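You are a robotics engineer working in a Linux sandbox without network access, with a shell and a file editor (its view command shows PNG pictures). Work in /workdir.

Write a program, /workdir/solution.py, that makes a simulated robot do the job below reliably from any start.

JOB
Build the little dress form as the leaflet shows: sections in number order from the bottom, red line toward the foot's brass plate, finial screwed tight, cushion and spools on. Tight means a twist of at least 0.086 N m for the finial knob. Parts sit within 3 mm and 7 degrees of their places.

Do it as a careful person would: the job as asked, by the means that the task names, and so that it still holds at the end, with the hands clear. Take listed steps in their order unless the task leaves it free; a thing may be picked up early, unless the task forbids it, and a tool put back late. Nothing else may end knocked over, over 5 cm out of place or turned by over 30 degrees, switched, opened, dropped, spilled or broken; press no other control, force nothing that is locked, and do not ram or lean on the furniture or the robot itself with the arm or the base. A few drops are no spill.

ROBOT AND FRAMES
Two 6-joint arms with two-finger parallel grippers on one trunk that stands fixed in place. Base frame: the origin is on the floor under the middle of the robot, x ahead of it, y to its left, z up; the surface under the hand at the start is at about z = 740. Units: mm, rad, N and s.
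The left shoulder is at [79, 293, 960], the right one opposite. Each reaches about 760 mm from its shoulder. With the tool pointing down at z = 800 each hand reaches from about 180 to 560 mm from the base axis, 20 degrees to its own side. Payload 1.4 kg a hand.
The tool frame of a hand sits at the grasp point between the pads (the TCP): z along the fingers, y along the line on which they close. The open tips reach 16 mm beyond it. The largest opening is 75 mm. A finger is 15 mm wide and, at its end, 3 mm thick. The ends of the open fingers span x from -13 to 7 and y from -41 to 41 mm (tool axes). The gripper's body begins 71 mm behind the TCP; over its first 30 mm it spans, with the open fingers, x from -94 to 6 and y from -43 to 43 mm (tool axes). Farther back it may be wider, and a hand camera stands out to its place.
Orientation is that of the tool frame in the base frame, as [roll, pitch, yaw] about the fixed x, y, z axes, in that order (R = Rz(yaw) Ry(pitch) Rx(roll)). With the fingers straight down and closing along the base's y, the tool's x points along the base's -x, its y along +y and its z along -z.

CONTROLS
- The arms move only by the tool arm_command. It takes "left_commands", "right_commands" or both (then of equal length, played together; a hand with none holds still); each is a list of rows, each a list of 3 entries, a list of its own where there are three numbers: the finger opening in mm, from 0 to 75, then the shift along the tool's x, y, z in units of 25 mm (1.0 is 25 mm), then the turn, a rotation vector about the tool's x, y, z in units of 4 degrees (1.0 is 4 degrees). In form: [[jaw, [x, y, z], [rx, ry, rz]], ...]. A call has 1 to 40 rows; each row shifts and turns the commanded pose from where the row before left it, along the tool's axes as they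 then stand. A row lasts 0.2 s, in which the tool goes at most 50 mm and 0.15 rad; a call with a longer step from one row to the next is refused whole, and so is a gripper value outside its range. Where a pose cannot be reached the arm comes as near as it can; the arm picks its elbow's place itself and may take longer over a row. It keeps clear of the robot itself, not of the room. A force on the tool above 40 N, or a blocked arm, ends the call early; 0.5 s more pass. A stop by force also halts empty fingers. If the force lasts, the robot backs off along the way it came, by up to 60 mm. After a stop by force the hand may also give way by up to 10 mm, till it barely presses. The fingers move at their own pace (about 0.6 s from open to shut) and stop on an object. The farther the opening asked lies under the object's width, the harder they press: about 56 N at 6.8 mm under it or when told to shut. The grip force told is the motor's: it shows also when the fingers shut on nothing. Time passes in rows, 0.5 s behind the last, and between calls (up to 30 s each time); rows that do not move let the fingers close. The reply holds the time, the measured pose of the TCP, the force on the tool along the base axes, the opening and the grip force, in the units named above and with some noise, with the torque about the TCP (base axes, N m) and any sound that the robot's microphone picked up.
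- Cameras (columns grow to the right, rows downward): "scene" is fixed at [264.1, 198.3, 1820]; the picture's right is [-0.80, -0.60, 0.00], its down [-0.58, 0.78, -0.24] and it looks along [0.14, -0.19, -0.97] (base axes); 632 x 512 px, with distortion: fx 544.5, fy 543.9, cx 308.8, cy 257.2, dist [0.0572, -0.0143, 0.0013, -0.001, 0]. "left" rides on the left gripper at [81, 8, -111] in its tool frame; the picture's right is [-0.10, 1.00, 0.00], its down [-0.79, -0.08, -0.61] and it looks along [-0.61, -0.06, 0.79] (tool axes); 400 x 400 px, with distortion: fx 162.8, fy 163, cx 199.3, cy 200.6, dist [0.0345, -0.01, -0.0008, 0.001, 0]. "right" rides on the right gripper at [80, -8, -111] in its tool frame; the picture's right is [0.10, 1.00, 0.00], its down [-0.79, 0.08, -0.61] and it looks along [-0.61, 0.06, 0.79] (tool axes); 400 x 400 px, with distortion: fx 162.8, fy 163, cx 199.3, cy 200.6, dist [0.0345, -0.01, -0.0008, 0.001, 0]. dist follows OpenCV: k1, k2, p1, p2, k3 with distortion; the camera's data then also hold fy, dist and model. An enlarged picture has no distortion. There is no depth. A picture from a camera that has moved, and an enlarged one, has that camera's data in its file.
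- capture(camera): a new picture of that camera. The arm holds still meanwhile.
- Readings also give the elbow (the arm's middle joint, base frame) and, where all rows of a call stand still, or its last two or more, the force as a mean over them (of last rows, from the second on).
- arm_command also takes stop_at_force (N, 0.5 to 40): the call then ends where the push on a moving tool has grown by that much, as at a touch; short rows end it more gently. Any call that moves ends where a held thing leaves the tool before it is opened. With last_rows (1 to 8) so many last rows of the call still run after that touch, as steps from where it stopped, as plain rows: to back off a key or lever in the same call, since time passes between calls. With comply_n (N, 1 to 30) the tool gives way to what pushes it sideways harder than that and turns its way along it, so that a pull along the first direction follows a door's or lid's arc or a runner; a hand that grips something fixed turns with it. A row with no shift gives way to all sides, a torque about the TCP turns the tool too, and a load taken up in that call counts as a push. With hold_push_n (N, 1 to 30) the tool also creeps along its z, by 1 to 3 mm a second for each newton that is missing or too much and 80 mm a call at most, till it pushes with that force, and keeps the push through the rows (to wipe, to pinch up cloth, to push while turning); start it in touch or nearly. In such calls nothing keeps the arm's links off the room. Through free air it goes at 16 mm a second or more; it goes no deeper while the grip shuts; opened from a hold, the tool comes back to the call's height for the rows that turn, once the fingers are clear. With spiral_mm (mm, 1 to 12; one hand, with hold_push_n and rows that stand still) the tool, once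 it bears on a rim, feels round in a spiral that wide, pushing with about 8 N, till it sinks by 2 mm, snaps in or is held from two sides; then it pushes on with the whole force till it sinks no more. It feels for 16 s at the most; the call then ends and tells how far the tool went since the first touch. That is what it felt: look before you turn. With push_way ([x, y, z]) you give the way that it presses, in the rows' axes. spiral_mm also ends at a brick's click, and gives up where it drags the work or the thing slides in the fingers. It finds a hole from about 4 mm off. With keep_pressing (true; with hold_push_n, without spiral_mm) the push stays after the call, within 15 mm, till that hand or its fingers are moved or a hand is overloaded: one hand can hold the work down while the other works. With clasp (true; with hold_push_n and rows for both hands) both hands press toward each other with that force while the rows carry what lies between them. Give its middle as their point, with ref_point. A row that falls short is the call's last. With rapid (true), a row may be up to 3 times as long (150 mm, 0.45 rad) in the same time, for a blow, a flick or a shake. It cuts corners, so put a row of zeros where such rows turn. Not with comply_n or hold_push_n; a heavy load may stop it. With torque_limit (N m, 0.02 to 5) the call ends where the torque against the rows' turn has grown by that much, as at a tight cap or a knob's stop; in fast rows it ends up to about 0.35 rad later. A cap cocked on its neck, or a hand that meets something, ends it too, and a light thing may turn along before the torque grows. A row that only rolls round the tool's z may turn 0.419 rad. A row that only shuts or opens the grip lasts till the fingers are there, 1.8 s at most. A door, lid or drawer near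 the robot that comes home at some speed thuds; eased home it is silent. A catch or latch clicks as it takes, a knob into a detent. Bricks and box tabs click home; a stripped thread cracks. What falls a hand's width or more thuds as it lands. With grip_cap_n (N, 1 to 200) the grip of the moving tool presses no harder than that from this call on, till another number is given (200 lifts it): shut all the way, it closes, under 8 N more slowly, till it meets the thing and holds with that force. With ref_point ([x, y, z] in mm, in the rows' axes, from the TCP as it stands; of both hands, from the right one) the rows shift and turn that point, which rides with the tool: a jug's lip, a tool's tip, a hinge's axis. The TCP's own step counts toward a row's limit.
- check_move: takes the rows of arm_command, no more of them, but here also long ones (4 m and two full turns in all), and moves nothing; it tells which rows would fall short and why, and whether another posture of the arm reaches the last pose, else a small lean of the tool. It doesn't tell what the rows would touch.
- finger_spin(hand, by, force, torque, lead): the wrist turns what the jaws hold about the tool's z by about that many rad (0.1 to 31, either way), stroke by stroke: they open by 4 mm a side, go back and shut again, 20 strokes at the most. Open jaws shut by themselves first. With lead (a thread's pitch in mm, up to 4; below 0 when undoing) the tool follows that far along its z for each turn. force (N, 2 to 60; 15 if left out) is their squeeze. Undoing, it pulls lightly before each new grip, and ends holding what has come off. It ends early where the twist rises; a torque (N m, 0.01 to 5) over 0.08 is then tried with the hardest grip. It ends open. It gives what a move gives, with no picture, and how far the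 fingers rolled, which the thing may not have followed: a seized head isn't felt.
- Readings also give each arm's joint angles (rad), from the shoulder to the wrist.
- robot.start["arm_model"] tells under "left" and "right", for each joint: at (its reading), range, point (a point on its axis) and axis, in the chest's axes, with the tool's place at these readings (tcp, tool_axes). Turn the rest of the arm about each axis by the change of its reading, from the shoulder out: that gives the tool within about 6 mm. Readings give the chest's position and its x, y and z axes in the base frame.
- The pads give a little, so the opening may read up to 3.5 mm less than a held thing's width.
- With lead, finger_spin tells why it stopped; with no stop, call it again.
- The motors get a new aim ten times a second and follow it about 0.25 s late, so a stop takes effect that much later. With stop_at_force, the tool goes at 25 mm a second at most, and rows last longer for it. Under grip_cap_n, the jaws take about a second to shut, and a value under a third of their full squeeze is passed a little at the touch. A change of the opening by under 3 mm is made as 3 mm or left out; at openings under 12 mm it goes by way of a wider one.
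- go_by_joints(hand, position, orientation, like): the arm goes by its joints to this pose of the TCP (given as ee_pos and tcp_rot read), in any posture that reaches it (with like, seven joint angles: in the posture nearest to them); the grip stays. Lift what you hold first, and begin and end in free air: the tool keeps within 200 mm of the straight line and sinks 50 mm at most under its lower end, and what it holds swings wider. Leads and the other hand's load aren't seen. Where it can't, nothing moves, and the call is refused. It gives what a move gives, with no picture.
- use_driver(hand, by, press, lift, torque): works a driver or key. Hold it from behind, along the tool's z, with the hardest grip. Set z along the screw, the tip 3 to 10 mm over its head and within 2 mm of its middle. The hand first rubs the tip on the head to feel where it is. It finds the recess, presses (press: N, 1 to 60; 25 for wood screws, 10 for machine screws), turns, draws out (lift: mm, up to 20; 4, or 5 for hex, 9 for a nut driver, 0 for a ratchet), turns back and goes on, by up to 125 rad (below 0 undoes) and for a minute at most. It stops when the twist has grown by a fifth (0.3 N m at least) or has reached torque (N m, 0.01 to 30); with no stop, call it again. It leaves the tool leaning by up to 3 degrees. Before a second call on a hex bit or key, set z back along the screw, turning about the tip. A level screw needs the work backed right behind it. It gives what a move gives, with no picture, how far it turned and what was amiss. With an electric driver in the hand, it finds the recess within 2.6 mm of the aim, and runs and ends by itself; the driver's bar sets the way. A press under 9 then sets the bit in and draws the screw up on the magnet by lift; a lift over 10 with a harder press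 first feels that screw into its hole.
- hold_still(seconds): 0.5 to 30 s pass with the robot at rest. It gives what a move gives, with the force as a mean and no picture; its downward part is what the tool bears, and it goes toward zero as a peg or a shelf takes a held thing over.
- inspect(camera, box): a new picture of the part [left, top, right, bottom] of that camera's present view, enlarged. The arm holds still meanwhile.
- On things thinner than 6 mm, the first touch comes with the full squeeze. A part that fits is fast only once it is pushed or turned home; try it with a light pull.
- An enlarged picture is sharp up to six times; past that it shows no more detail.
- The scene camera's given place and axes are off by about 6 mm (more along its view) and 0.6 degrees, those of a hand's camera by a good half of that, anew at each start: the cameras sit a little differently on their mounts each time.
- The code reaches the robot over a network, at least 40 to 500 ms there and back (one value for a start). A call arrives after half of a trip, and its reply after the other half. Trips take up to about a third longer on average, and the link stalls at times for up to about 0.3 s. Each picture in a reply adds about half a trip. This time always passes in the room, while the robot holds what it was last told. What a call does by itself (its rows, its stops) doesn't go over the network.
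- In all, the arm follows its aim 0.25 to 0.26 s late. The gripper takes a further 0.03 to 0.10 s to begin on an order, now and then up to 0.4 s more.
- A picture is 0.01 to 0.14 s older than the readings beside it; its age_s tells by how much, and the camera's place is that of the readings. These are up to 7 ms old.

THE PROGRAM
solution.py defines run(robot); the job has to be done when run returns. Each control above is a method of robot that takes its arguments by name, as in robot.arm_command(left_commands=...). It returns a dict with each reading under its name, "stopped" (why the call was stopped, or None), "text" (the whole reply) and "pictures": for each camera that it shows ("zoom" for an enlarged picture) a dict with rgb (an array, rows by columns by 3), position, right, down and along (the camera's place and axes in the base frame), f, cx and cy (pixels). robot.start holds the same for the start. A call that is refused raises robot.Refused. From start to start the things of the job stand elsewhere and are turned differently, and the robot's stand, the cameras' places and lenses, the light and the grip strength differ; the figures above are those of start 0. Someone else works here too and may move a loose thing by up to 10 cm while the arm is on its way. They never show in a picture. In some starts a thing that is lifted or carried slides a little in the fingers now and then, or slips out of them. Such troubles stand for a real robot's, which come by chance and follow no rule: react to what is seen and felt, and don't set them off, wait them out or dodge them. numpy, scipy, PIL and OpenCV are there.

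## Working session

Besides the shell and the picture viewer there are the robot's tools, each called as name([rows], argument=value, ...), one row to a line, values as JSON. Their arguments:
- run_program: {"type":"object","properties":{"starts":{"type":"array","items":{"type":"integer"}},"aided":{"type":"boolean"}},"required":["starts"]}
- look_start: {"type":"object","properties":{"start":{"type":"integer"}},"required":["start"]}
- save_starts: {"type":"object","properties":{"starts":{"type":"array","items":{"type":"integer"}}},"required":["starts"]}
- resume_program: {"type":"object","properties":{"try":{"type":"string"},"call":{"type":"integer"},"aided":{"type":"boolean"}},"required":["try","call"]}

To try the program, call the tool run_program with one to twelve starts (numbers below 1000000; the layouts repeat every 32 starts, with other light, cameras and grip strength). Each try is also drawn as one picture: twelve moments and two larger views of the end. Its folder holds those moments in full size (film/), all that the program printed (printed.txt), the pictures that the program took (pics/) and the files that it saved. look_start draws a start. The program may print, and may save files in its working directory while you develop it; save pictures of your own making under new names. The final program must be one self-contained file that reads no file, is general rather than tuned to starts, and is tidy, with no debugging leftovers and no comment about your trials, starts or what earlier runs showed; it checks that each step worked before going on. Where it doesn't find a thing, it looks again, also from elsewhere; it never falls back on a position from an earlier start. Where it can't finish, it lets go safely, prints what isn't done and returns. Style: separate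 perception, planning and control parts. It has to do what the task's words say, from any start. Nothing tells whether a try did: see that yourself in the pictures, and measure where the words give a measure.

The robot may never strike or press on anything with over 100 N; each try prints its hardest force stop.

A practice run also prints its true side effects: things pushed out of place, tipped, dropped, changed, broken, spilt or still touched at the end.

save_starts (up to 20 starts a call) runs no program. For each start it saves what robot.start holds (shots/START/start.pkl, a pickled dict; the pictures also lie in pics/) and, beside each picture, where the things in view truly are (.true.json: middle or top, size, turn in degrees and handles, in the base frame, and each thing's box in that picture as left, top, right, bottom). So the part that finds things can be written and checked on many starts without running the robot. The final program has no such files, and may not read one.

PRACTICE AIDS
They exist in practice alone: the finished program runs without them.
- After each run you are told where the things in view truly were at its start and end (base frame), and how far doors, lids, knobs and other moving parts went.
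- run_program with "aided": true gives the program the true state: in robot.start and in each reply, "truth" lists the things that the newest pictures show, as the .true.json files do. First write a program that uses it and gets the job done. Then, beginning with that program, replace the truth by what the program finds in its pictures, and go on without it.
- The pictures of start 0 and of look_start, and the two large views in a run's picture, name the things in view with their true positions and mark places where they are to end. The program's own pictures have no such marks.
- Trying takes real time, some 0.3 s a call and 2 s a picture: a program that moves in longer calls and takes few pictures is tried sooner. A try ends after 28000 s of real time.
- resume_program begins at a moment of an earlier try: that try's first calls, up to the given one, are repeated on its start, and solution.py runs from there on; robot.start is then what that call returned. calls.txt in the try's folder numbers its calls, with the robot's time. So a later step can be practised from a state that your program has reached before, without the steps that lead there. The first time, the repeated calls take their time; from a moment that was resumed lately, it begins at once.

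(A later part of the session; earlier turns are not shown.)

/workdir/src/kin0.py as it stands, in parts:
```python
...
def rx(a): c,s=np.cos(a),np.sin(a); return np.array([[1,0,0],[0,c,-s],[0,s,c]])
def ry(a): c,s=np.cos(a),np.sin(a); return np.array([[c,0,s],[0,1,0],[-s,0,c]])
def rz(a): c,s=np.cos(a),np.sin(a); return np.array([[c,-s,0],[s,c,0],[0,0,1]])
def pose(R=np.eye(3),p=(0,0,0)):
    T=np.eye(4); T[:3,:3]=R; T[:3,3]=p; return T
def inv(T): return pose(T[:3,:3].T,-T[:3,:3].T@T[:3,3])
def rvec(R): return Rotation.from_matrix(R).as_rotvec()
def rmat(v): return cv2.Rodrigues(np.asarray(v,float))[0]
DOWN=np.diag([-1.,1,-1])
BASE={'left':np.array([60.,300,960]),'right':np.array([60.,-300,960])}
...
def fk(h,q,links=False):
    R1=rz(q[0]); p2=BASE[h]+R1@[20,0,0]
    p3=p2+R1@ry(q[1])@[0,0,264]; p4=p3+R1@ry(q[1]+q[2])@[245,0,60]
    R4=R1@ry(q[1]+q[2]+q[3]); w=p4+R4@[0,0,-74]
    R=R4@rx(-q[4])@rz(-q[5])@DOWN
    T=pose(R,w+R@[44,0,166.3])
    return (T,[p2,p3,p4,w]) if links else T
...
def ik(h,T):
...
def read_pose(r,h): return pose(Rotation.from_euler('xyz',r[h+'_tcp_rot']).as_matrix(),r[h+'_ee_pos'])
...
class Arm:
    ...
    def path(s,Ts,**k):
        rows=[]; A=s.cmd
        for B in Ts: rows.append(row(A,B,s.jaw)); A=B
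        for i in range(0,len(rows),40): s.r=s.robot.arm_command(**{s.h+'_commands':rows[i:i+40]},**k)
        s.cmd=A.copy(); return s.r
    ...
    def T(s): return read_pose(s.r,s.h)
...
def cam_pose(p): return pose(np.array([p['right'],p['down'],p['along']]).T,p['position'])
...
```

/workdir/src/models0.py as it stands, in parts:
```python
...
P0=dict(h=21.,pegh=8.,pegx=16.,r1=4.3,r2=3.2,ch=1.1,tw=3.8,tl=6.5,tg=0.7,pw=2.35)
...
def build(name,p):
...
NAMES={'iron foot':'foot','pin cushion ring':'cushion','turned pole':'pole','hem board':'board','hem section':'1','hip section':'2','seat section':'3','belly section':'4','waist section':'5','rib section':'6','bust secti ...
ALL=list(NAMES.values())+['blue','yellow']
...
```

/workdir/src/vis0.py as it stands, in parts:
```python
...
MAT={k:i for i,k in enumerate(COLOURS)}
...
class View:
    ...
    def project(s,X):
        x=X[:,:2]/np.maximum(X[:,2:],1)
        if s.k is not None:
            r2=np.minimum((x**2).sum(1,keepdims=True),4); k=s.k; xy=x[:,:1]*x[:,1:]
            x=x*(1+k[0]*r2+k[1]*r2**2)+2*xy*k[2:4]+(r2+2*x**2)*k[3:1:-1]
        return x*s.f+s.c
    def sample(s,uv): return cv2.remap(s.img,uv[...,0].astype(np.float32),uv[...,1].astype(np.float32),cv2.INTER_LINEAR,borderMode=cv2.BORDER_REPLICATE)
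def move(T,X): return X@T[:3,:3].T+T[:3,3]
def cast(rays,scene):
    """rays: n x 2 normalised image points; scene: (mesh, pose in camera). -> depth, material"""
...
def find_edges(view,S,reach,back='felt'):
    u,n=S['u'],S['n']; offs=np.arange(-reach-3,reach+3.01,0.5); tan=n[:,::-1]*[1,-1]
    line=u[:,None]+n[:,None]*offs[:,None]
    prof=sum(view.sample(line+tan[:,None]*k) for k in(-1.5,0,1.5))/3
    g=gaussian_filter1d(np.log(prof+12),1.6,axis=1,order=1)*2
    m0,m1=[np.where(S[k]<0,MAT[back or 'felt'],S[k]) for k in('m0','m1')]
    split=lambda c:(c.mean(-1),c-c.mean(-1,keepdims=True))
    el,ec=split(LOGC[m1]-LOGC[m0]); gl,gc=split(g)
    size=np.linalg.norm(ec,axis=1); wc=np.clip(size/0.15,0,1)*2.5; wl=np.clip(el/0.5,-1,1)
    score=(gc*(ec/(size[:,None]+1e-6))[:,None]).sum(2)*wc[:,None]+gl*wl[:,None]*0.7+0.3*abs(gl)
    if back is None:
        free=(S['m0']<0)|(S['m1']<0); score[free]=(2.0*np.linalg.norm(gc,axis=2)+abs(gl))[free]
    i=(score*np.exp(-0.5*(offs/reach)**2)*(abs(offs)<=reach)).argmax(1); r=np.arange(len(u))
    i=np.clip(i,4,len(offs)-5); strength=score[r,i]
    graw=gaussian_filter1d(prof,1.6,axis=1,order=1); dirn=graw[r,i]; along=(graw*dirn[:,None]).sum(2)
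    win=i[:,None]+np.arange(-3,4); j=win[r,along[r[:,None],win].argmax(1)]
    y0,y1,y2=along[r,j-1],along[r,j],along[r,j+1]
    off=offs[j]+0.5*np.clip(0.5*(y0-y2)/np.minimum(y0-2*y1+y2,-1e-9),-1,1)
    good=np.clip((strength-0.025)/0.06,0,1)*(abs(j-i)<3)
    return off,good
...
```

View /workdir/tmp/a.png

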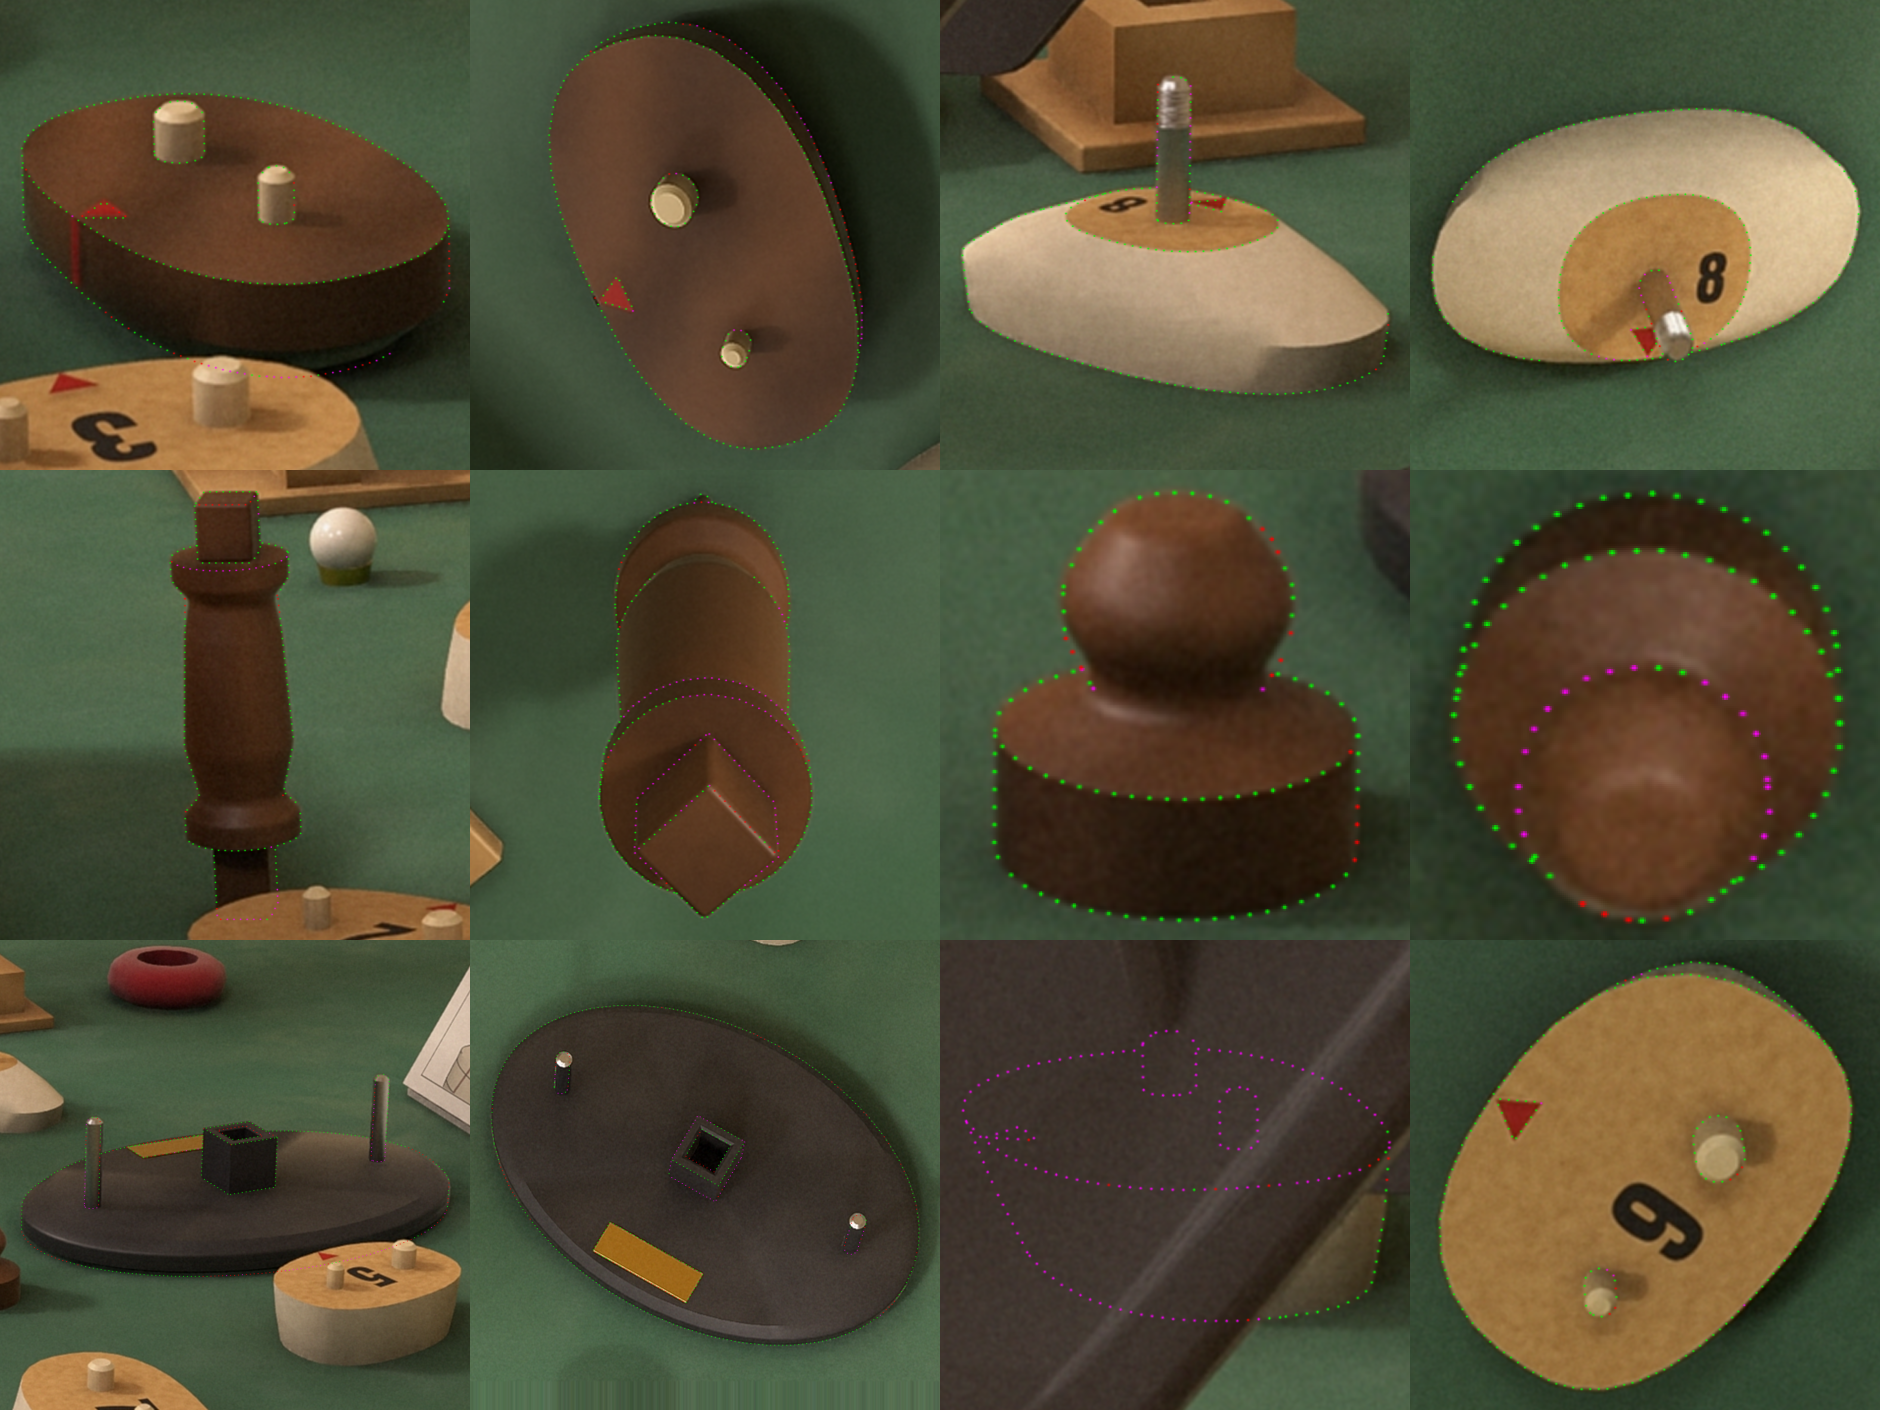

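```bash
cd /workdir
cat > tmp/armfit.py <<'EOF'
import sys; sys.path.insert(0,'/workdir/src')
from models0 import *
from scipy.optimize import least_squares
np.set_printoptions(precision=1,suppress=True,linewidth=190)
data=pickle.load(open('tmp/views2.pkl','rb'))
def grav(h,q):
    # unit gravity torques from point masses
    out=np.zeros(6)
    def pts(q):
        T,(p2,p3,p4,w)=fk(h,q,True); return np.array([(p2+p3)[2]/2*1.4,p3[2]*0.0,(p3+p4)[2]/2*1.0,p4[2]*0.4,w[2]*0.4,(w+T[:3,2]*55)[2]*0.9]).sum()
    for j in range(6): d=np.zeros(6); d[j]=1e-4; out[j]=-(pts(q+d)-pts(q-d))/2e-4
    return out*9.81/1000
for st,(t,parts,cams) in data.items():
  for h in('left','right'):
    cs=[c for c in cams if c[0]==h and c[4]>.5]
    Q=np.array([ik(h,read_pose(c[1][0],h)) for c in cs]); Qc=np.array([ik(h,c[1][1]) for c in cs]); G=np.array([grav(h,q) for q in Q]); Sg=np.clip((Qc-Q)/0.004,-1,1)
    Ms=np.array([inv(read_pose(c[1][0],h))@cam_pose(c[3][0]) for c in cs]); M=pose(Rotation.from_matrix(Ms[:,:3,:3]).mean().as_matrix(),Ms[:,:3,3].mean(0))
    print('==',st,h,len(cs),'mount sd',Ms[:,:3,3].std(0))
    def res(x,use):
        r=[]
        for q,g,s,c in zip(Q,G,Sg,cs):
            C=pose(rmat(x[27:30]/1e3),x[24:27])@fk(h,q+(x[:6]+x[12:18]*g+x[18:24]*s)/1e3)@M@pose(rmat(x[9:12]/1e3),x[6:9])
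            r.append(np.r_[C[:3,3]-c[2][:3,3],rvec(C[:3,:3]@c[2][:3,:3].T)*1e3/3])
        return np.r_[np.ravel(r),x/use]
    for name,use in [('off',[50]*6+[3]*3+[6]*3+[1e-3]*18),('+flex',[50]*6+[3]*3+[6]*3+[10]*6+[1e-3]*12),('+play',[50]*6+[3]*3+[6]*3+[10]*12+[1e-3]*6)]:
        s=least_squares(res,np.zeros(30),args=(np.array(use),),loss='soft_l1'); r=s.fun[:-30].reshape(-1,6)*[1,1,1,3,3,3]
        if name!='off' or 1: print(name,'rms',np.sqrt((r**2).mean(0)),*(['off',s.x[:6],'mnt',s.x[6:12],'flex',s.x[12:18],'play',s.x[18:24]] if name=='+play' else []))
EOF
python3 tmp/armfit.py
```

```text
== 0 left 20 mount sd [0.6 0.4 0.2]
off rms [0.8 1.  0.7 5.6 2.2 2.8]
+flex rms [0.7 1.  0.8 5.5 1.9 2.8]
+play rms [0.8 0.7 0.7 5.5 1.9 1.7] off [ 3.3 -0.6 -6.9 11.1 10.  48.5] mnt [-0.1  1.3 -7.7 -3.6  2.1  2.4] flex [-0.   0.5 -0.5  4.7 -5.4  0. ] play [-2.9 -0.1  3.1  4.9 -0.6 -1. ]
== 0 right 33 mount sd [0.4 0.3 0.2]
off rms [3.8 3.5 3.  4.5 4.9 2.7]
+flex rms [3.8 3.5 2.  3.6 4.  2.7]
+play rms [3.8 3.3 1.9 3.5 3.7 2.2] off [ -9.1 -60.7  73.4 -71.8 -37.2  11.5] mnt [-0.7  2.5 -2.3  0.2  0.1  0.7] flex [-0.   2.  -2.4 13.  16.7  0. ] play [-4.1 -0.7 -0.3 -1.8 -1.8 -0.4]
== 2 left 25 mount sd [0.6 0.6 0.3]
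off rms [1.1 1.5 0.8 5.1 4.2 3.1]
+flex rms [1.2 1.4 0.9 5.1 3.3 3.1]
+play rms [1.2 1.5 0.9 5.1 3.3 2.4] off [ -7.8  -4.1 -11.8   8.5 -22.5  26.1] mnt [4.6 1.3 2.  9.1 3.1 1. ] flex [ 0.   0.6  1.6  1.  -0.5  0. ] play [-2.  -0.2  0.8  1.1 -0.5 -0.6]
== 2 right 27 mount sd [0.6 0.4 0.3]
off rms [1.9 2.1 1.4 5.6 4.5 2.8]
+flex rms [1.9 2.1 1.5 5.2 2.4 3. ]
+play rms [1.9 2.1 1.5 5.1 2.5 2.6] off [-23.3  15.8 -20.2  48.9 -38.6 -22.4] mnt [-1.1 -2.  -0.8  1.2  0.4  0.7] flex [ -0.    0.5  -2.9  11.  -13.8  -0. ] play [-1.7 -0.7 -0.6  0.2 -0.6  0.2]
== 6 left 23 mount sd [0.4 0.6 0.2]
off rms [0.8 1.1 0.9 5.2 3.5 2.5]
+flex rms [0.8 1.1 0.9 5.5 2.  2.5]
+play rms [0.9 0.7 0.8 5.2 2.1 1.9] off [ 1.   1.  -8.1  8.2  6.2 59.8] mnt [ 2.4  3.2 -0.7 -2.2 -2.5 -2.4] flex [ 0.   0.4  1.   4.1 -0.5 -0. ] play [-2.7 -1.2 -0.7  1.5 -0.1  0.4]
== 6 right 30 mount sd [0.3 0.5 0.2]
off rms [0.7 1.  1.1 5.6 4.9 3.1]
+flex rms [0.8 1.  1.  5.6 2.1 3.1]
+play rms [0.7 0.7 1.  5.5 2.2 2.4] off [  0.1  -4.1 -15.1   8.   12.1  15.5] mnt [-0.4  0.2  7.7 -0.9  4.5  3.9] flex [-0.   0.8  1.8  9.3  3.   0. ] play [-3.5  0.2  0.4  0.9  0.8 -0.7]
== 9 left 30 mount sd [0.7 0.4 0.3]
off rms [ 1.5  2.3  0.9  6.6  5.3 14.3]
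+flex rms [ 1.6  2.3  0.8  6.5  4.1 14.3]
+play rms [ 1.5  2.4  0.8  6.3  4.1 13.8] off [-17.3  -6.   -8.    1.1 -45.8   1.2] mnt [-2.2 -0.7 -3.4  3.2 -4.  -1.5] flex [ 0.   0.9  0.9  7.4 -3.4  0. ] play [-2.5 -0.2  1.5  4.3 -0.2 -0.7]
== 9 right 28 mount sd [0.4 0.2 0.2]
off rms [2.2 2.  1.3 7.3 3.  3. ]
+flex rms [2.2 2.  1.4 7.  1.8 3. ]
+play rms [2.1 1.9 1.4 6.7 2.  2.6] off [  5.8  13.3 -23.3  39.1  34.4 -57.5] mnt [-1.8  2.8 -5.5 -3.7 -1.4 -0.8] flex [-0.   0.4 -1.   7.3 -2.7 -0. ] play [-3.1 -0.8  0.7  0.9 -1.4  1. ]
```

```bash
cd /workdir; cat > tmp/armfit2.py <<'EOF'
exec(open('tmp/armfit.py').read().split('for st,(t')[0])
def chain(h,q,e):
    # e: 7x3 small rotations inserted before each joint + at the end
    E=[rmat(v) for v in e]
    R=E[0]@rz(q[0]); p=BASE[h]+R@[20,0,0]
    R=R@E[1]@ry(q[1]); p=p+R@[0,0,264]
    R=R@E[2]@ry(q[2]); p=p+R@[245,0,60]
    R=R@E[3]@ry(q[3]); p=p+R@[0,0,-74]
    R=R@E[4]@rx(-q[4]); R=R@E[5]@rz(-q[5])@DOWN
    return pose(R,p+R@[44,0,166.3])
for st,(t,parts,cams) in data.items():
  for h in('left','right'):
    cs=[c for c in cams if c[0]==h and c[4]>.5]
    Ms=np.array([inv(read_pose(c[1][0],h))@cam_pose(c[3][1]) for c in cs]); M=pose(Rotation.from_matrix(Ms[:,:3,:3]).mean().as_matrix(),Ms[:,:3,3].mean(0))
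    d=np.array([cam_pose(c[3][0])[:3,3]-cam_pose(c[3][1])[:3,3] for c in cs])
    Q=np.array([ik(h,cam_pose(c[3][1])@inv(M)) for c in cs]); Qc=np.array([ik(h,c[1][1]) for c in cs]); G=np.array([grav(h,q) for q in Q]); Sg=np.clip((Qc-Q)/0.004,-1,1)
    print('==',st,h,len(cs),'full-zoom sd',d.std(0)*10,'/10')
    def res(x,use):
        r=[]
        for q,g,s,c in zip(Q,G,Sg,cs):
            C=pose(np.eye(3),x[24:27])@chain(h,q+(x[:6]+x[12:18]*g+x[18:24]*s+x[45:51]*np.sin(q)+x[51:57]*np.cos(q))/1e3,x[27:45].reshape(6,3)/1e3)@M@pose(rmat(x[9:12]/1e3),x[6:9])
            r.append(np.r_[C[:3,3]-c[2][:3,3],rvec(C[:3,:3]@c[2][:3,:3].T)*1e3/3])
        return np.r_[np.ravel(r),x/use]
    b=[50]*6+[3]*3+[6]*3+[10]*12; z=1e-3
    for name,use in [('base',b+[5]*3+[20,20,z]+[z]*27),('harm',b+[z]*21+[30]*12),('twist',b+[5]*3+[20,20,z]+[20,z,20]*3+[z,20,20]+[20,20,z]+[z]*12)]:
        s=least_squares(res,np.zeros(57),args=(np.array(use),),loss='soft_l1',max_nfev=12); r=s.fun[:-57].reshape(-1,6)*[1,1,1,3,3,3]
        print(name,'mad',np.median(abs(r),0)*1.48,s.x[24:29] if name=='base' else s.x[45:] if name=='harm' else s.x[24:45][abs(s.x[24:45])>1e-2])
EOF
python3 tmp/armfit2.py
```

```text
== 0 left 20 full-zoom sd [0.9 1.1 1.1] /10
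base mad [0.4 0.4 0.3 1.4 1.1 0.9] [  1.7  -1.4  -1.3   0.4 -14.2]
harm mad [0.5 0.4 0.6 6.8 3.  1. ] [-1.3  4.7  5.3 10.   1.9 -0.2 -8.4 -2.2  1.   2.8 -0.1 -2. ]
twist mad [0.3 0.4 0.4 2.  2.2 1.5] [  2.1  -1.4  -1.1   1.3 -14.3  -2.5   2.5   0.7  -3.   -1.3  -1.9   2.9  -8.6  -4.7   1.6]
== 0 right 33 full-zoom sd [0.2 0.3 0.3] /10
base mad [0.6 0.6 0.4 1.2 1.3 1.7] [-11.9  -2.8  -0.7  -1.6  -9.7]
harm mad [1.5 2.  0.7 2.5 2.7 5.1] [ 17.8  -2.2 -41.7 -67.2  -7.6  -1.7   4.3  -3.2 -20.7 -15.4 -24.9  -3.7]
twist mad [0.5 0.4 0.4 0.9 1.3 1.6] [-11.8  -2.9  -0.3  -1.7 -10.    4.4  -0.8  -1.2   0.   -0.9  -2.9  -3.4   4.2   3.7]
== 2 left 25 full-zoom sd [0.3 0.4 0.4] /10
base mad [0.6 0.4 0.3 0.8 1.3 1.5] [  3.9  -1.1  -1.8  -2.7 -13.9]
harm mad [0.6 1.1 0.8 6.4 1.8 2.9] [ -7.7  19.1   8.2  10.5   2.8   0.9   7.4 -10.2  14.4  13.1  46.9   2.7]
twist mad [0.6 0.3 0.2 0.9 1.3 1.4] [  4.   -1.1  -2.1  -3.  -14.    5.1  -1.5   1.6  -0.6  -3.2  -1.9  -3.8  -0.3   2.5   0.1]
== 2 right 27 full-zoom sd [0.3 0.2 0.4] /10
base mad [0.3 0.7 0.4 1.6 1.  2.1] [  7.3  -0.4  -1.   -2.3 -15.6]
harm mad [1.5 2.  1.8 8.9 1.3 3.6] [ -9.3  -2.1   1.3  -4.7   1.7  -0.9  -7.    5.3  -0.5   8.3 -18.8  -3.4]
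twist mad [0.4 0.7 0.4 1.3 0.8 1.9] [  6.9  -0.7  -0.7  -2.  -15.4   0.2  -0.8   0.6  -0.7   1.1  -1.6  10.   -1.7  -1.1   1. ]
== 6 left 23 full-zoom sd [0.3 0.3 0.4] /10
base mad [0.3 0.3 0.3 1.4 1.1 1.9] [  2.3  -1.9   0.6   0.2 -12.3]
harm mad [0.6 0.7 0.9 3.5 2.2 1.7] [-1.8  6.5 10.1  7.2  2.5 -2.6 -2.1  4.2 -0.3 11.1  5.6 -1.9]
twist mad [0.2 0.3 0.3 0.9 1.1 1. ] [  1.6  -2.2   0.8   0.7 -15.2  -3.2   1.6  -0.5  -0.7  -0.5  -2.4   2.5  -1.2  -2.9  -3.2]
== 6 right 30 full-zoom sd [0.3 0.3 0.3] /10
base mad [0.3 0.3 0.3 1.2 1.1 1.6] [  2.9   0.1   0.8  -1.  -20.9]
harm mad [0.5 0.7 0.9 5.  1.8 2.6] [ -5.3 -21.1  11.6   2.4  -4.9   0.   -6.2  -7.3  10.2  22.    5.9  -4. ]
twist mad [0.3 0.3 0.3 1.  1.1 1.6] [  2.8  -0.    0.6  -0.9 -21.   -1.3  -0.4   0.3   0.9  -0.3  -0.5   1.8  -0.7  -0.7   1.1]
== 9 left 30 full-zoom sd [0.2 0.4 0.6] /10
base mad [0.5 0.5 0.4 1.1 1.7 1.6] [  1.5  -2.2  -1.6  -2.5 -16.7]
harm mad [0.9 1.1 0.7 7.2 3.1 2.9] [ -0.6  -2.8   5.7   3.8  -1.4   0.7  -1.5 -11.3   0.3  15.5 -19.7   1.3]
twist mad [0.5 0.5 0.5 1.1 1.6 1.5] [  1.4  -2.3  -1.6  -2.7 -16.5   2.5  -1.4   1.    0.1   1.3  -1.2   0.9   1.1   2.1  -0.3]
== 9 right 28 full-zoom sd [0.3 0.3 0.6] /10
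base mad [0.5 0.6 0.4 1.7 1.4 2.1] [  7.2   4.1   2.8  -0.9 -21. ]
harm mad [1.1 0.8 1.5 8.5 2.7 3.5] [-6.2 -1.5  7.9 -5.4  2.1 -3.4  8.6  3.8 -4.9 15.3 16.6 -3.1]
twist mad [0.4 0.6 0.5 1.3 1.4 1.9] [  6.6   4.1   0.8  -1.2 -21.3   1.    2.9   1.1  -2.4   4.3  -0.7   5.3   6.2 -12.6   1.7]
```

```bash
cd /workdir; python3 - <<'EOF'
src=open('tmp/armfit2.py').read()
src=src.replace(",('harm',b+[z]*21+[30]*12),('twist',b+[5]*3+[20,20,z]+[20,z,20]*3+[z,20,20]+[20,20,z]+[z]*12)","").replace("b+[5]*3+[20,20,z]+[z]*27","b+[15]*3+[20,20,z]+[z]*27").replace("max_nfev=12","max_nfev=30")
src=src.replace("print(name,'mad'","print('off',s.x[:6],'mnt',s.x[6:12],'flex',s.x[12:18],'play',s.x[18:24]); print(name,'mad'").replace("print('==',st,h,len(cs),'full-zoom sd',d.std(0)*10,'/10')","print('==',st,h,'G',G.mean(0),G.std(0),'M',M[:3,3], 'lag',(Q-Qc).mean(0)*1e3,(Q-Qc).std(0)*1e3)")
exec(src)
EOF
```

```text
== 0 left G [ 0.  10.   5.6  0.2  0.   0. ] [0.  1.9 0.2 0.2 0.1 0. ] M [  80.1    8.4 -111.9] lag [  0.8  -1.  -10.5   8.6  -0.1   1.4] [ 3.6 13.   6.   3.6  8.1  6.4]
off [ 3.2  6.4 -2.4  7.9 13.2 49.3] mnt [ 0.7  2.2 -8.1 -8.5  3.9  3.1] flex [0.  0.6 0.4 8.9 4.6 0. ] play [-3.1 -0.7  0.8 -0.2 -2.4 -1. ]
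base mad [0.4 0.4 0.3 1.4 1.1 0.9] [  1.8  -1.4  -1.8   0.4 -14.2]
== 0 right G [ 0.  10.4  5.6  0.3 -0.   0. ] [0.  2.5 0.3 0.3 0.1 0. ] M [  80.9   -7.5 -110.3] lag [ 0.1 -4.9 -1.4  6.   0.2  1. ] [ 3.4  8.9 12.9  7.9  7.2  6.2]
off [-13.8  -1.2  -7.  -32.1 -41.7   9. ] mnt [ 0.2  0.3  1.2 -0.4  0.6  0.5] flex [ 0.   0.7 -1.3 12.9 24.3 -0. ] play [-2.4 -0.8 -0.1  0.3 -1.  -0.1]
base mad [0.6 0.6 0.4 1.2 1.2 1.6] [-11.9  -2.9  -0.6  -1.5  -9.9]
== 2 left G [ 0.  10.1  5.7  0.4 -0.   0. ] [0.  3.1 0.3 0.3 0.1 0. ] M [  80.     7.2 -112.1] lag [-0.9  2.5 -5.6  8.1 -1.5 -1.3] [ 2.9 13.7  9.4  6.3  5.7  5.9]
off [ -4.6  -1.7   8.1   6.9 -21.1  27.8] mnt [3.8 2.5 0.4 4.  2.6 0.9] flex [ 0.   0.8  0.7  4.4 11.7 -0. ] play [-3.1 -0.8 -0.4  0.9 -1.8 -0.7]
base mad [0.6 0.4 0.3 0.9 1.3 1.4] [  4.   -1.1  -2.5  -2.7 -13.9]
== 2 right G [ 0.   9.5  5.6  0.3 -0.   0. ] [0.  2.6 0.4 0.3 0.1 0. ] M [  80.6   -8.3 -110.1] lag [-1.2 -2.5 -8.1  7.4  0.9  0.3] [ 2.4 14.6  9.2  6.1  6.9  6.1]
off [-14.9   7.3   1.8  36.8 -44.1 -14. ] mnt [-1.6 -0.3 -2.6 -2.7 -1.2 -0.2] flex [-0.   0.8 -0.6 10.8 14.4 -0. ] play [-2.5 -1.   0.2  0.9 -1.4 -0.4]
base mad [0.3 0.7 0.4 1.6 0.9 2.1] [  7.3  -0.4  -1.2  -2.3 -15.6]
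== 6 left G [ 0.   9.5  5.6  0.3 -0.   0. ] [0.  2.8 0.3 0.2 0.1 0. ] M [  80.5    8.  -111.9] lag [-0.2 -4.5 -5.4  7.4 -0.8  1.2] [ 4.3 13.3  5.3  4.6  5.9  6.9]
off [  4.1  10.4 -10.1   5.3  11.7  62. ] mnt [ 2.6  2.  -1.2 -2.1 -2.6 -2.6] flex [-0.   0.6  2.3  4.8 18.2 -0. ] play [-2.7 -1.   0.9  1.9 -0.9 -0.5]
base mad [0.2 0.4 0.3 0.8 0.9 1.9] [  1.7  -2.3   1.   -0.5 -15.7]
== 6 right G [ 0.  11.1  5.7  0.3  0.   0. ] [0.  1.7 0.3 0.3 0.1 0. ] M [  81.1   -7.7 -110.4] lag [ 0.5 -1.7 -3.1  4.9  0.2 -0.4] [ 2.9 10.3  6.8  4.1  8.4  6.3]
off [ 0.4  8.5  6.5  2.9  5.5 18.2] mnt [-0.3 -1.   7.6 -1.7  5.6  4.6] flex [-0.   0.7  0.2  9.4 11.7  0. ] play [-3.4 -0.8 -0.1  0.  -1.6 -0.4]
base mad [0.3 0.3 0.3 1.2 1.1 1.6] [  2.9   0.1   0.9  -1.  -20.9]
== 9 left G [ 0.  10.2  5.5  0.2 -0.   0. ] [0.  2.1 0.3 0.3 0.1 0. ] M [  80.3    7.5 -111.7] lag [-1.5 -2.7 -8.5  6.9 -1.3  0.3] [ 3.7 14.6  8.8  5.7  7.9  7.5]
off [-11.1   7.   -4.3   0.7 -41.1   6.2] mnt [-2.6 -0.1 -3.6 -2.  -3.9 -1.2] flex [ 0.   0.5  1.9  8.4 15.4 -0. ] play [-3.2 -1.1 -0.4  0.2 -1.6 -0.8]
base mad [0.5 0.5 0.4 1.  1.7 1.5] [  1.5  -2.2  -1.9  -2.5 -16.7]
== 9 right G [0.  8.7 5.6 0.3 0.  0. ] [0.  2.7 0.3 0.3 0.1 0. ] M [  80.4   -8.3 -110.1] lag [-0.2  0.3 -5.9  7.5 -2.  -0.7] [ 2.2 11.8  4.4  3.7  6.4  5. ]
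off [  5.3   6.6   3.2  29.3  24.9 -57.4] mnt [-2.7  2.4 -7.4 -5.4 -1.7 -0.7] flex [-0.   0.9  0.  11.1 17.6 -0. ] play [-3.  -0.4 -0.6 -0.4 -2.  -0.3]
base mad [0.4 0.5 0.4 1.3 0.8 2.1] [  6.7   4.4  -0.8   0.3 -21.6]
```

```bash
cd /workdir
head -c 900 runs/007_start0/calls.txt; ls runs/007_start0/film | head -20 | tr '\n' ' '; python3 - <<'EOF'
import sys; sys.path.insert(0,'/workdir/src')
from kin0 import *
np.set_printoptions(precision=2,suppress=True,linewidth=190)
L=pickle.load(open('runs/007_start0/log.pkl','rb'))
hs=[x for x in L if x[0]=='hand' and x[1]=='left']
for x in hs[:12]:
    T=read_pose(x[3],'left'); M=inv(T)@cam_pose(x[6]); q=ik('left',T)
    M0=pose(np.array([[-.0967,-.7868,-.6095],[.9954,-.0765,-.0592],[0,-.6125,.7905]]))
    print(M[:3,3],rvec(M[:3,:3]@M0[:3,:3].T)*1e3,'lag',(q-ik('left',x[4]))*1e3,'q',q)
EOF
```

```text
1 1.5 s go_by_joints
2 3.2 s go_by_joints
3 3.4 s capture
4 3.7 s inspect
5 4.0 s inspect
6 4.3 s inspect
7 4.6 s inspect
8 4.8 s inspect
9 5.2 s inspect
10 5.5 s inspect
11 5.8 s inspect
12 6.1 s inspect
13 6.4 s inspect
14 6.7 s inspect
15 7.0 s inspect
16 7.2 s inspect
17 7.6 s inspect
18 7.9 s inspect
19 8.2 s inspect
20 9.2 s arm_command
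21 10.8 s go_by_joints
22 11.8 s arm_command
23 13.0 s hold_still
24 13.3 s capture
25 13.6 s inspect
26 14.6 s arm_command
27 16.0 s go_by_joints
28 16.9 s arm_command
29 18.1 s hold_still
30 18.3 s capture
31 18.6 s inspect
32 19.6 s arm_command
33 20.8 s go_by_joints
34 22.1 s arm_command
35 23.3 s hold_still
36 23.5 s capture
37 23.8 s inspect
38 24.8 s arm_command
39 26.1 s go_by_joints
40 27.0 s arm_command
41 28.1 s hold_still
42 28.4 s capture
43 28.6 s inspect
44 29.7 s arm_command
45 31.2 s go_by_joints
46 32.5 s arm_command
47 33.6 s hold00_0s.png 01_20s.png 02_37s.png 03_58s.png 04_76s.png 05_97s.png 06_114s.png 07_143s.png 08_168s.png 09_208s.png 10_244s.png 11_292s.png [  80.16    8.57 -111.98] [-0.44 -0.63  2.59] lag [ -1.42 -14.4   -4.66   7.95  -8.23  -7.04] q [-0.37  0.3   0.25 -1.11  0.24  0.37]
[  79.57    8.46 -111.74] [ 0.02 -1.25  1.55] lag [  6.37  -7.29 -18.55  10.48   9.09   6.53] q [-0.41  0.7  -0.5  -0.43 -0.18 -0.7 ]
[  81.05    8.9  -112.05] [-1.21 -1.33  2.39] lag [-0.14 16.98 -6.68  8.91 -6.36 -5.71] q [-0.54  0.69 -0.33 -0.74  0.06  0.15]
[  80.15    8.57 -111.73] [-0.67 -1.88  0.93] lag [  5.6    4.55 -12.77  13.49   0.95   8.31] q [ 0.09  0.83 -0.67 -0.31 -0.01 -0.05]
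[  80.78    8.15 -112.09] [-1.35 -0.58  1.82] lag [ -4.52  -6.95 -23.05  17.2  -12.24  -4.24] q [ 0.26  0.54 -0.04 -0.67  0.53  1.26]
[  79.73    8.38 -111.64] [-0.46 -1.69  1.  ] lag [ 5.62 -3.19 -5.85  6.38  6.8   7.16] q [ 0.11  0.52 -0.12 -0.62 -0.04 -0.18]
[  80.1     8.57 -111.87] [-0.35 -1.31  1.51] lag [ -1.98  34.34 -21.99  13.58 -10.22  -5.87] q [ 0.32  0.97 -0.77 -0.26  0.01  0.22]
[  79.5     8.73 -111.79] [-0.18 -1.62  1.83] lag [-4.63 12.18 -6.18  4.82  6.09  7.51] q [ 0.36  0.19  0.22 -0.73  0.01  0.01]
[  80.76    8.88 -112.03] [-0.32 -0.98  1.74] lag [ -3.05  -6.54 -13.63   7.53  -6.79  -6.89] q [ 0.44  0.68 -0.33 -0.45  0.28  1.26]
[  80.81    9.06 -111.95] [-1.22 -1.23  2.45] lag [ -6.25   1.01 -14.32   7.7   10.36   1.65] q [-0.55  0.84 -0.68 -0.2   0.01 -0.05]
[  79.43    8.39 -111.63] [ 0.17 -1.03  1.49] lag [  1.14 -10.34 -13.44  11.3    5.67   4.91] q [-0.77  0.46  0.02 -0.59 -0.35 -1.29]
[  80.76    7.55 -112.32] [-0.39  2.02  2.  ] lag [ -4.    -8.65 -12.19  13.64  -7.74  -4.23] q [-0.6   0.59 -0.23 -0.34  0.28  1.65]
```

```bash
cd /workdir; export OPENBLAS_NUM_THREADS=1; sed -i 's/graw=gaussian_filter1d(prof,1.6,axis=1,order=1)/graw=gaussian_filter1d((prof\/255)**2.2*255,1.6,axis=1,order=1)/' src/vis0.py; cp tmp/params.json tmp/params_a.json; cp tmp/views2.pkl tmp/views2_a.pkl; python3 tmp/bundle.py tmp/views2.pkl "[3,3]"
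```

```text
3 foot:0.46 cushion:0.51 pole:0.25 board:0.17 1:0.16 2:0.17 3:0.16 4:0.14 5:0.16 6:0.17 7:0.15 8:0.14 neck:0.12 finial:0.19 blue:0.19 yellow:0.18
3 foot:0.45 cushion:0.50 pole:0.24 board:0.16 1:0.15 2:0.16 3:0.15 4:0.14 5:0.15 6:0.15 7:0.14 8:0.13 neck:0.11 finial:0.19 blue:0.18 yellow:0.18
h=21.01 pegh=8.09 pegx=16.00 r1=4.00 r2=2.77 ch=1.35 tw=4.01 tl=6.48 tg=0.61 pw=2.37 a0=43.08 f0=27.03 b0=29.04 a1=43.61 f1=27.06 b1=31.12 a2=41.08 f2=26.08 b2=29.04 a3=35.08 f3=24.10 b3=24.05 a4=31.06 f4=22.08 b4=20.04 a5=34.09 f5=25.05 b5=22.10 a6=38.08 f6=34.06 b6=24.09 a7=41.11 f7=26.01 b7=24.07 ma1=43.74 mf1=27.37 mb1=30.38 ma2=42.70 mf2=26.75 mb2=30.35 ma3=38.46 mf3=25.34 mb3=26.79 ma4=33.42 mf4=23.30 mb4=22.29 ma5=32.98 mf5=23.77 mb5=21.43 ma6=36.38 mf6=29.91 mb6=23.56 ma7=39.91 mf7=30.42 mb7=24.58 bh=18.06 bz=7.06 bi=5.90 ba=43.09 bf=27.05 bb=29.08 s1z=8.96 s1a=43.59 s1f=22.43 s1b=23.09 s2z=14.19 s2a=35.61 s2f=19.77 s2b=21.00 s3z=21.03 s3a=19.04 s3f=16.05 s3b=17.09 studr=2.99 studz=46.76 nr0=15.52 nr1=13.07 nh=18.06 nhole=3.66 sr=14.59 sh=31.98 sf=3.01 st=14.76 shole=3.76 fr=14.05 fz=10.06 fr2=6.34 fz2=13.36 fbz=20.01 fbr=9.07 cr=28.83 ch_=20.08 chole=14.90 cflat=21.16 fa=86.71 fb=57.70 fe=8.25 ft=12.10 fi=4.76 so=10.07 si=6.03 sz=31.92 pinx=62.64 pinr=2.55 pinz=46.41 plx=19.92 ply0=-50.09 ply1=-37.16 pt0=5.72 pz0=17.78 pz1=22.63 pc0=12.46 pn0z=26.47 pn0r=9.02 pbz=38.11 pbr=11.77 pn1z=71.35 pn1r=9.90 pz2=75.44 pz3=79.96 pc1=12.56 pt1=5.75 ptop=92.69
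```

```bash
cd /workdir
cat > tmp/colstats.py <<'EOF'
import sys; sys.path.insert(0,'/workdir/src')
from models0 import *
import json, collections
np.set_printoptions(precision=2,suppress=True,linewidth=190)
p={**P0,**json.load(open('tmp/params.json'))}; data=pickle.load(open('tmp/views2.pkl','rb')); meshes={n:build(n,p) for n in ALL}
D=collections.defaultdict(list); dig=collections.defaultdict(list); FE=collections.defaultdict(list); names=list(MAT)
def feat(c): l=np.log(c+6); return np.stack([l.mean(-1),l[...,0]-l[...,1],l[...,2]-l[...,1]],-1)
for st,(t,parts,cams) in data.items():
    for c in cams:
        if c[4]<.5: continue
        v=View(c[3][1]); sc=[(meshes[n],inv(c[2])@T) for n,T in parts.items()]
        g=np.mgrid[4:400:6,4:400:6].reshape(2,-1).T.astype(float); f=feat(cv2.blur(v.img,(3,3))[g[:,1].astype(int),g[:,0].astype(int)])
        ms=[cast((g+d-v.c)/v.f,sc)[1] for d in([2,2],[-2,-2],[2,-2],[-2,2])]; m=ms[0]; ok=(np.array(ms)==m).all(0)
        fe=(m<0)&(f[:,1]<-0.12)
        if fe.sum()<100: continue
        felt=np.median(f[fe],0); FE[st,c[0]].append(felt); D['felt'].append(f[fe][::10]-felt)
        for k in np.unique(m[m>=0]): D[names[k]].append(f[ok&(m==k)]-felt)
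        n=NAMES.get(c[1][2])
        if n and n in '12345678':
            X,Y=np.meshgrid(np.arange(-15,15.01,.25),-np.arange(-12,12.01,.25)); P=np.stack([X.ravel(),Y.ravel(),X.ravel()*0+21],1)
            im=v.sample(v.project(move(inv(c[2])@parts[n],P)).reshape(*X.shape,2)); dig[n].append(im/np.median(im[...,0]))
for k,v in FE.items(): print(k,np.median(v,0),np.std(v,0))
for k,v in D.items():
    v=np.vstack(v)
    if len(v): print(k.ljust(9),len(v),*np.percentile(v,[5,50,95],axis=0).T)
ims=[np.median(dig[n],0) for n in '12345678']; pickle.dump(ims,open('tmp/digits.pkl','wb'))
cv2.imwrite('tmp/a.png',np.clip(np.hstack(ims)[:,:,::-1]*200,0,255))
EOF
python3 tmp/colstats.py
```

```text
(0, 'left') [ 4.22 -0.29 -0.33] [0.06 0.02 0.01]
(0, 'right') [ 4.08 -0.23 -0.36] [0.11 0.01 0.02]
(2, 'left') [ 4.36 -0.23 -0.32] [0.07 0.01 0.01]
(2, 'right') [ 4.36 -0.24 -0.32] [0.13 0.02 0.02]
(6, 'left') [ 4.3  -0.26 -0.32] [0.08 0.03 0.01]
(6, 'right') [ 4.26 -0.24 -0.34] [0.08 0.02 0.02]
(9, 'left') [ 4.34 -0.25 -0.33] [0.12 0.02 0.01]
(9, 'right') [ 4.29 -0.25 -0.32] [0.08 0.01 0.01]
felt      70686 [-0.35 -0.    0.14] [-0.04  0.    0.05] [-0.05  0.    0.03]
cork      54334 [0.14 0.48 0.67] [0.51 0.56 0.6 ] [-0.29 -0.24 -0.18]
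linen     24404 [-0.09  0.56  0.88] [0.35 0.38 0.44] [-0.11  0.07  0.12]
wood      22535 [-0.49 -0.19  0.08] [0.52 0.68 0.73] [-0.22 -0.12  0.05]
woodside  4239 [-1.17 -0.52 -0.17] [0.43 0.65 0.73] [-0.33 -0.21 -0.11]
iron      30127 [-0.69 -0.42 -0.09] [0.33 0.38 0.42] [0.1  0.17 0.24]
ironside  2194 [-1.56 -1.   -0.69] [0.13 0.26 0.4 ] [-0.02  0.15  0.27]
brass     990 [-0.24 -0.01  0.12] [0.61 0.65 0.68] [-1.09 -0.95 -0.76]
steel     438 [-0.96 -0.35  0.82] [0.12 0.34 0.6 ] [-0.22  0.11  0.25]
hole      1077 [-1.93 -1.18  0.34] [0.12 0.4  0.62] [-0.16  0.    0.17]
cream     7047 [0.77 0.92 1.03] [0.35 0.37 0.41] [0.06 0.14 0.17]
yellow    2094 [-0.22  0.16  0.38] [0.48 0.5  0.53] [-1.   -0.88 -0.73]
velvet    6101 [-0.53 -0.09  0.13] [0.81 1.28 1.46] [0.14 0.26 0.33]
velvetin  1046 [-1.76 -0.59 -0.22] [0.76 1.01 1.41] [0.04 0.25 0.32]
peg       818 [0.62 0.8  1.  ] [0.37 0.41 0.45] [-0.08 -0.01  0.04]
red       232 [-0.38 -0.21 -0.02] [1.37 1.59 1.7 ] [-0.09  0.07  0.13]
blue      2703 [-0.39 -0.01  0.29] [-0.12 -0.08 -0.01] [0.58 0.68 0.72][ WARN:0@2.503] global loadsave.cpp:1063 imwrite_ Unsupported depth image for selected encoder is fallbacked to CV_8U.
```

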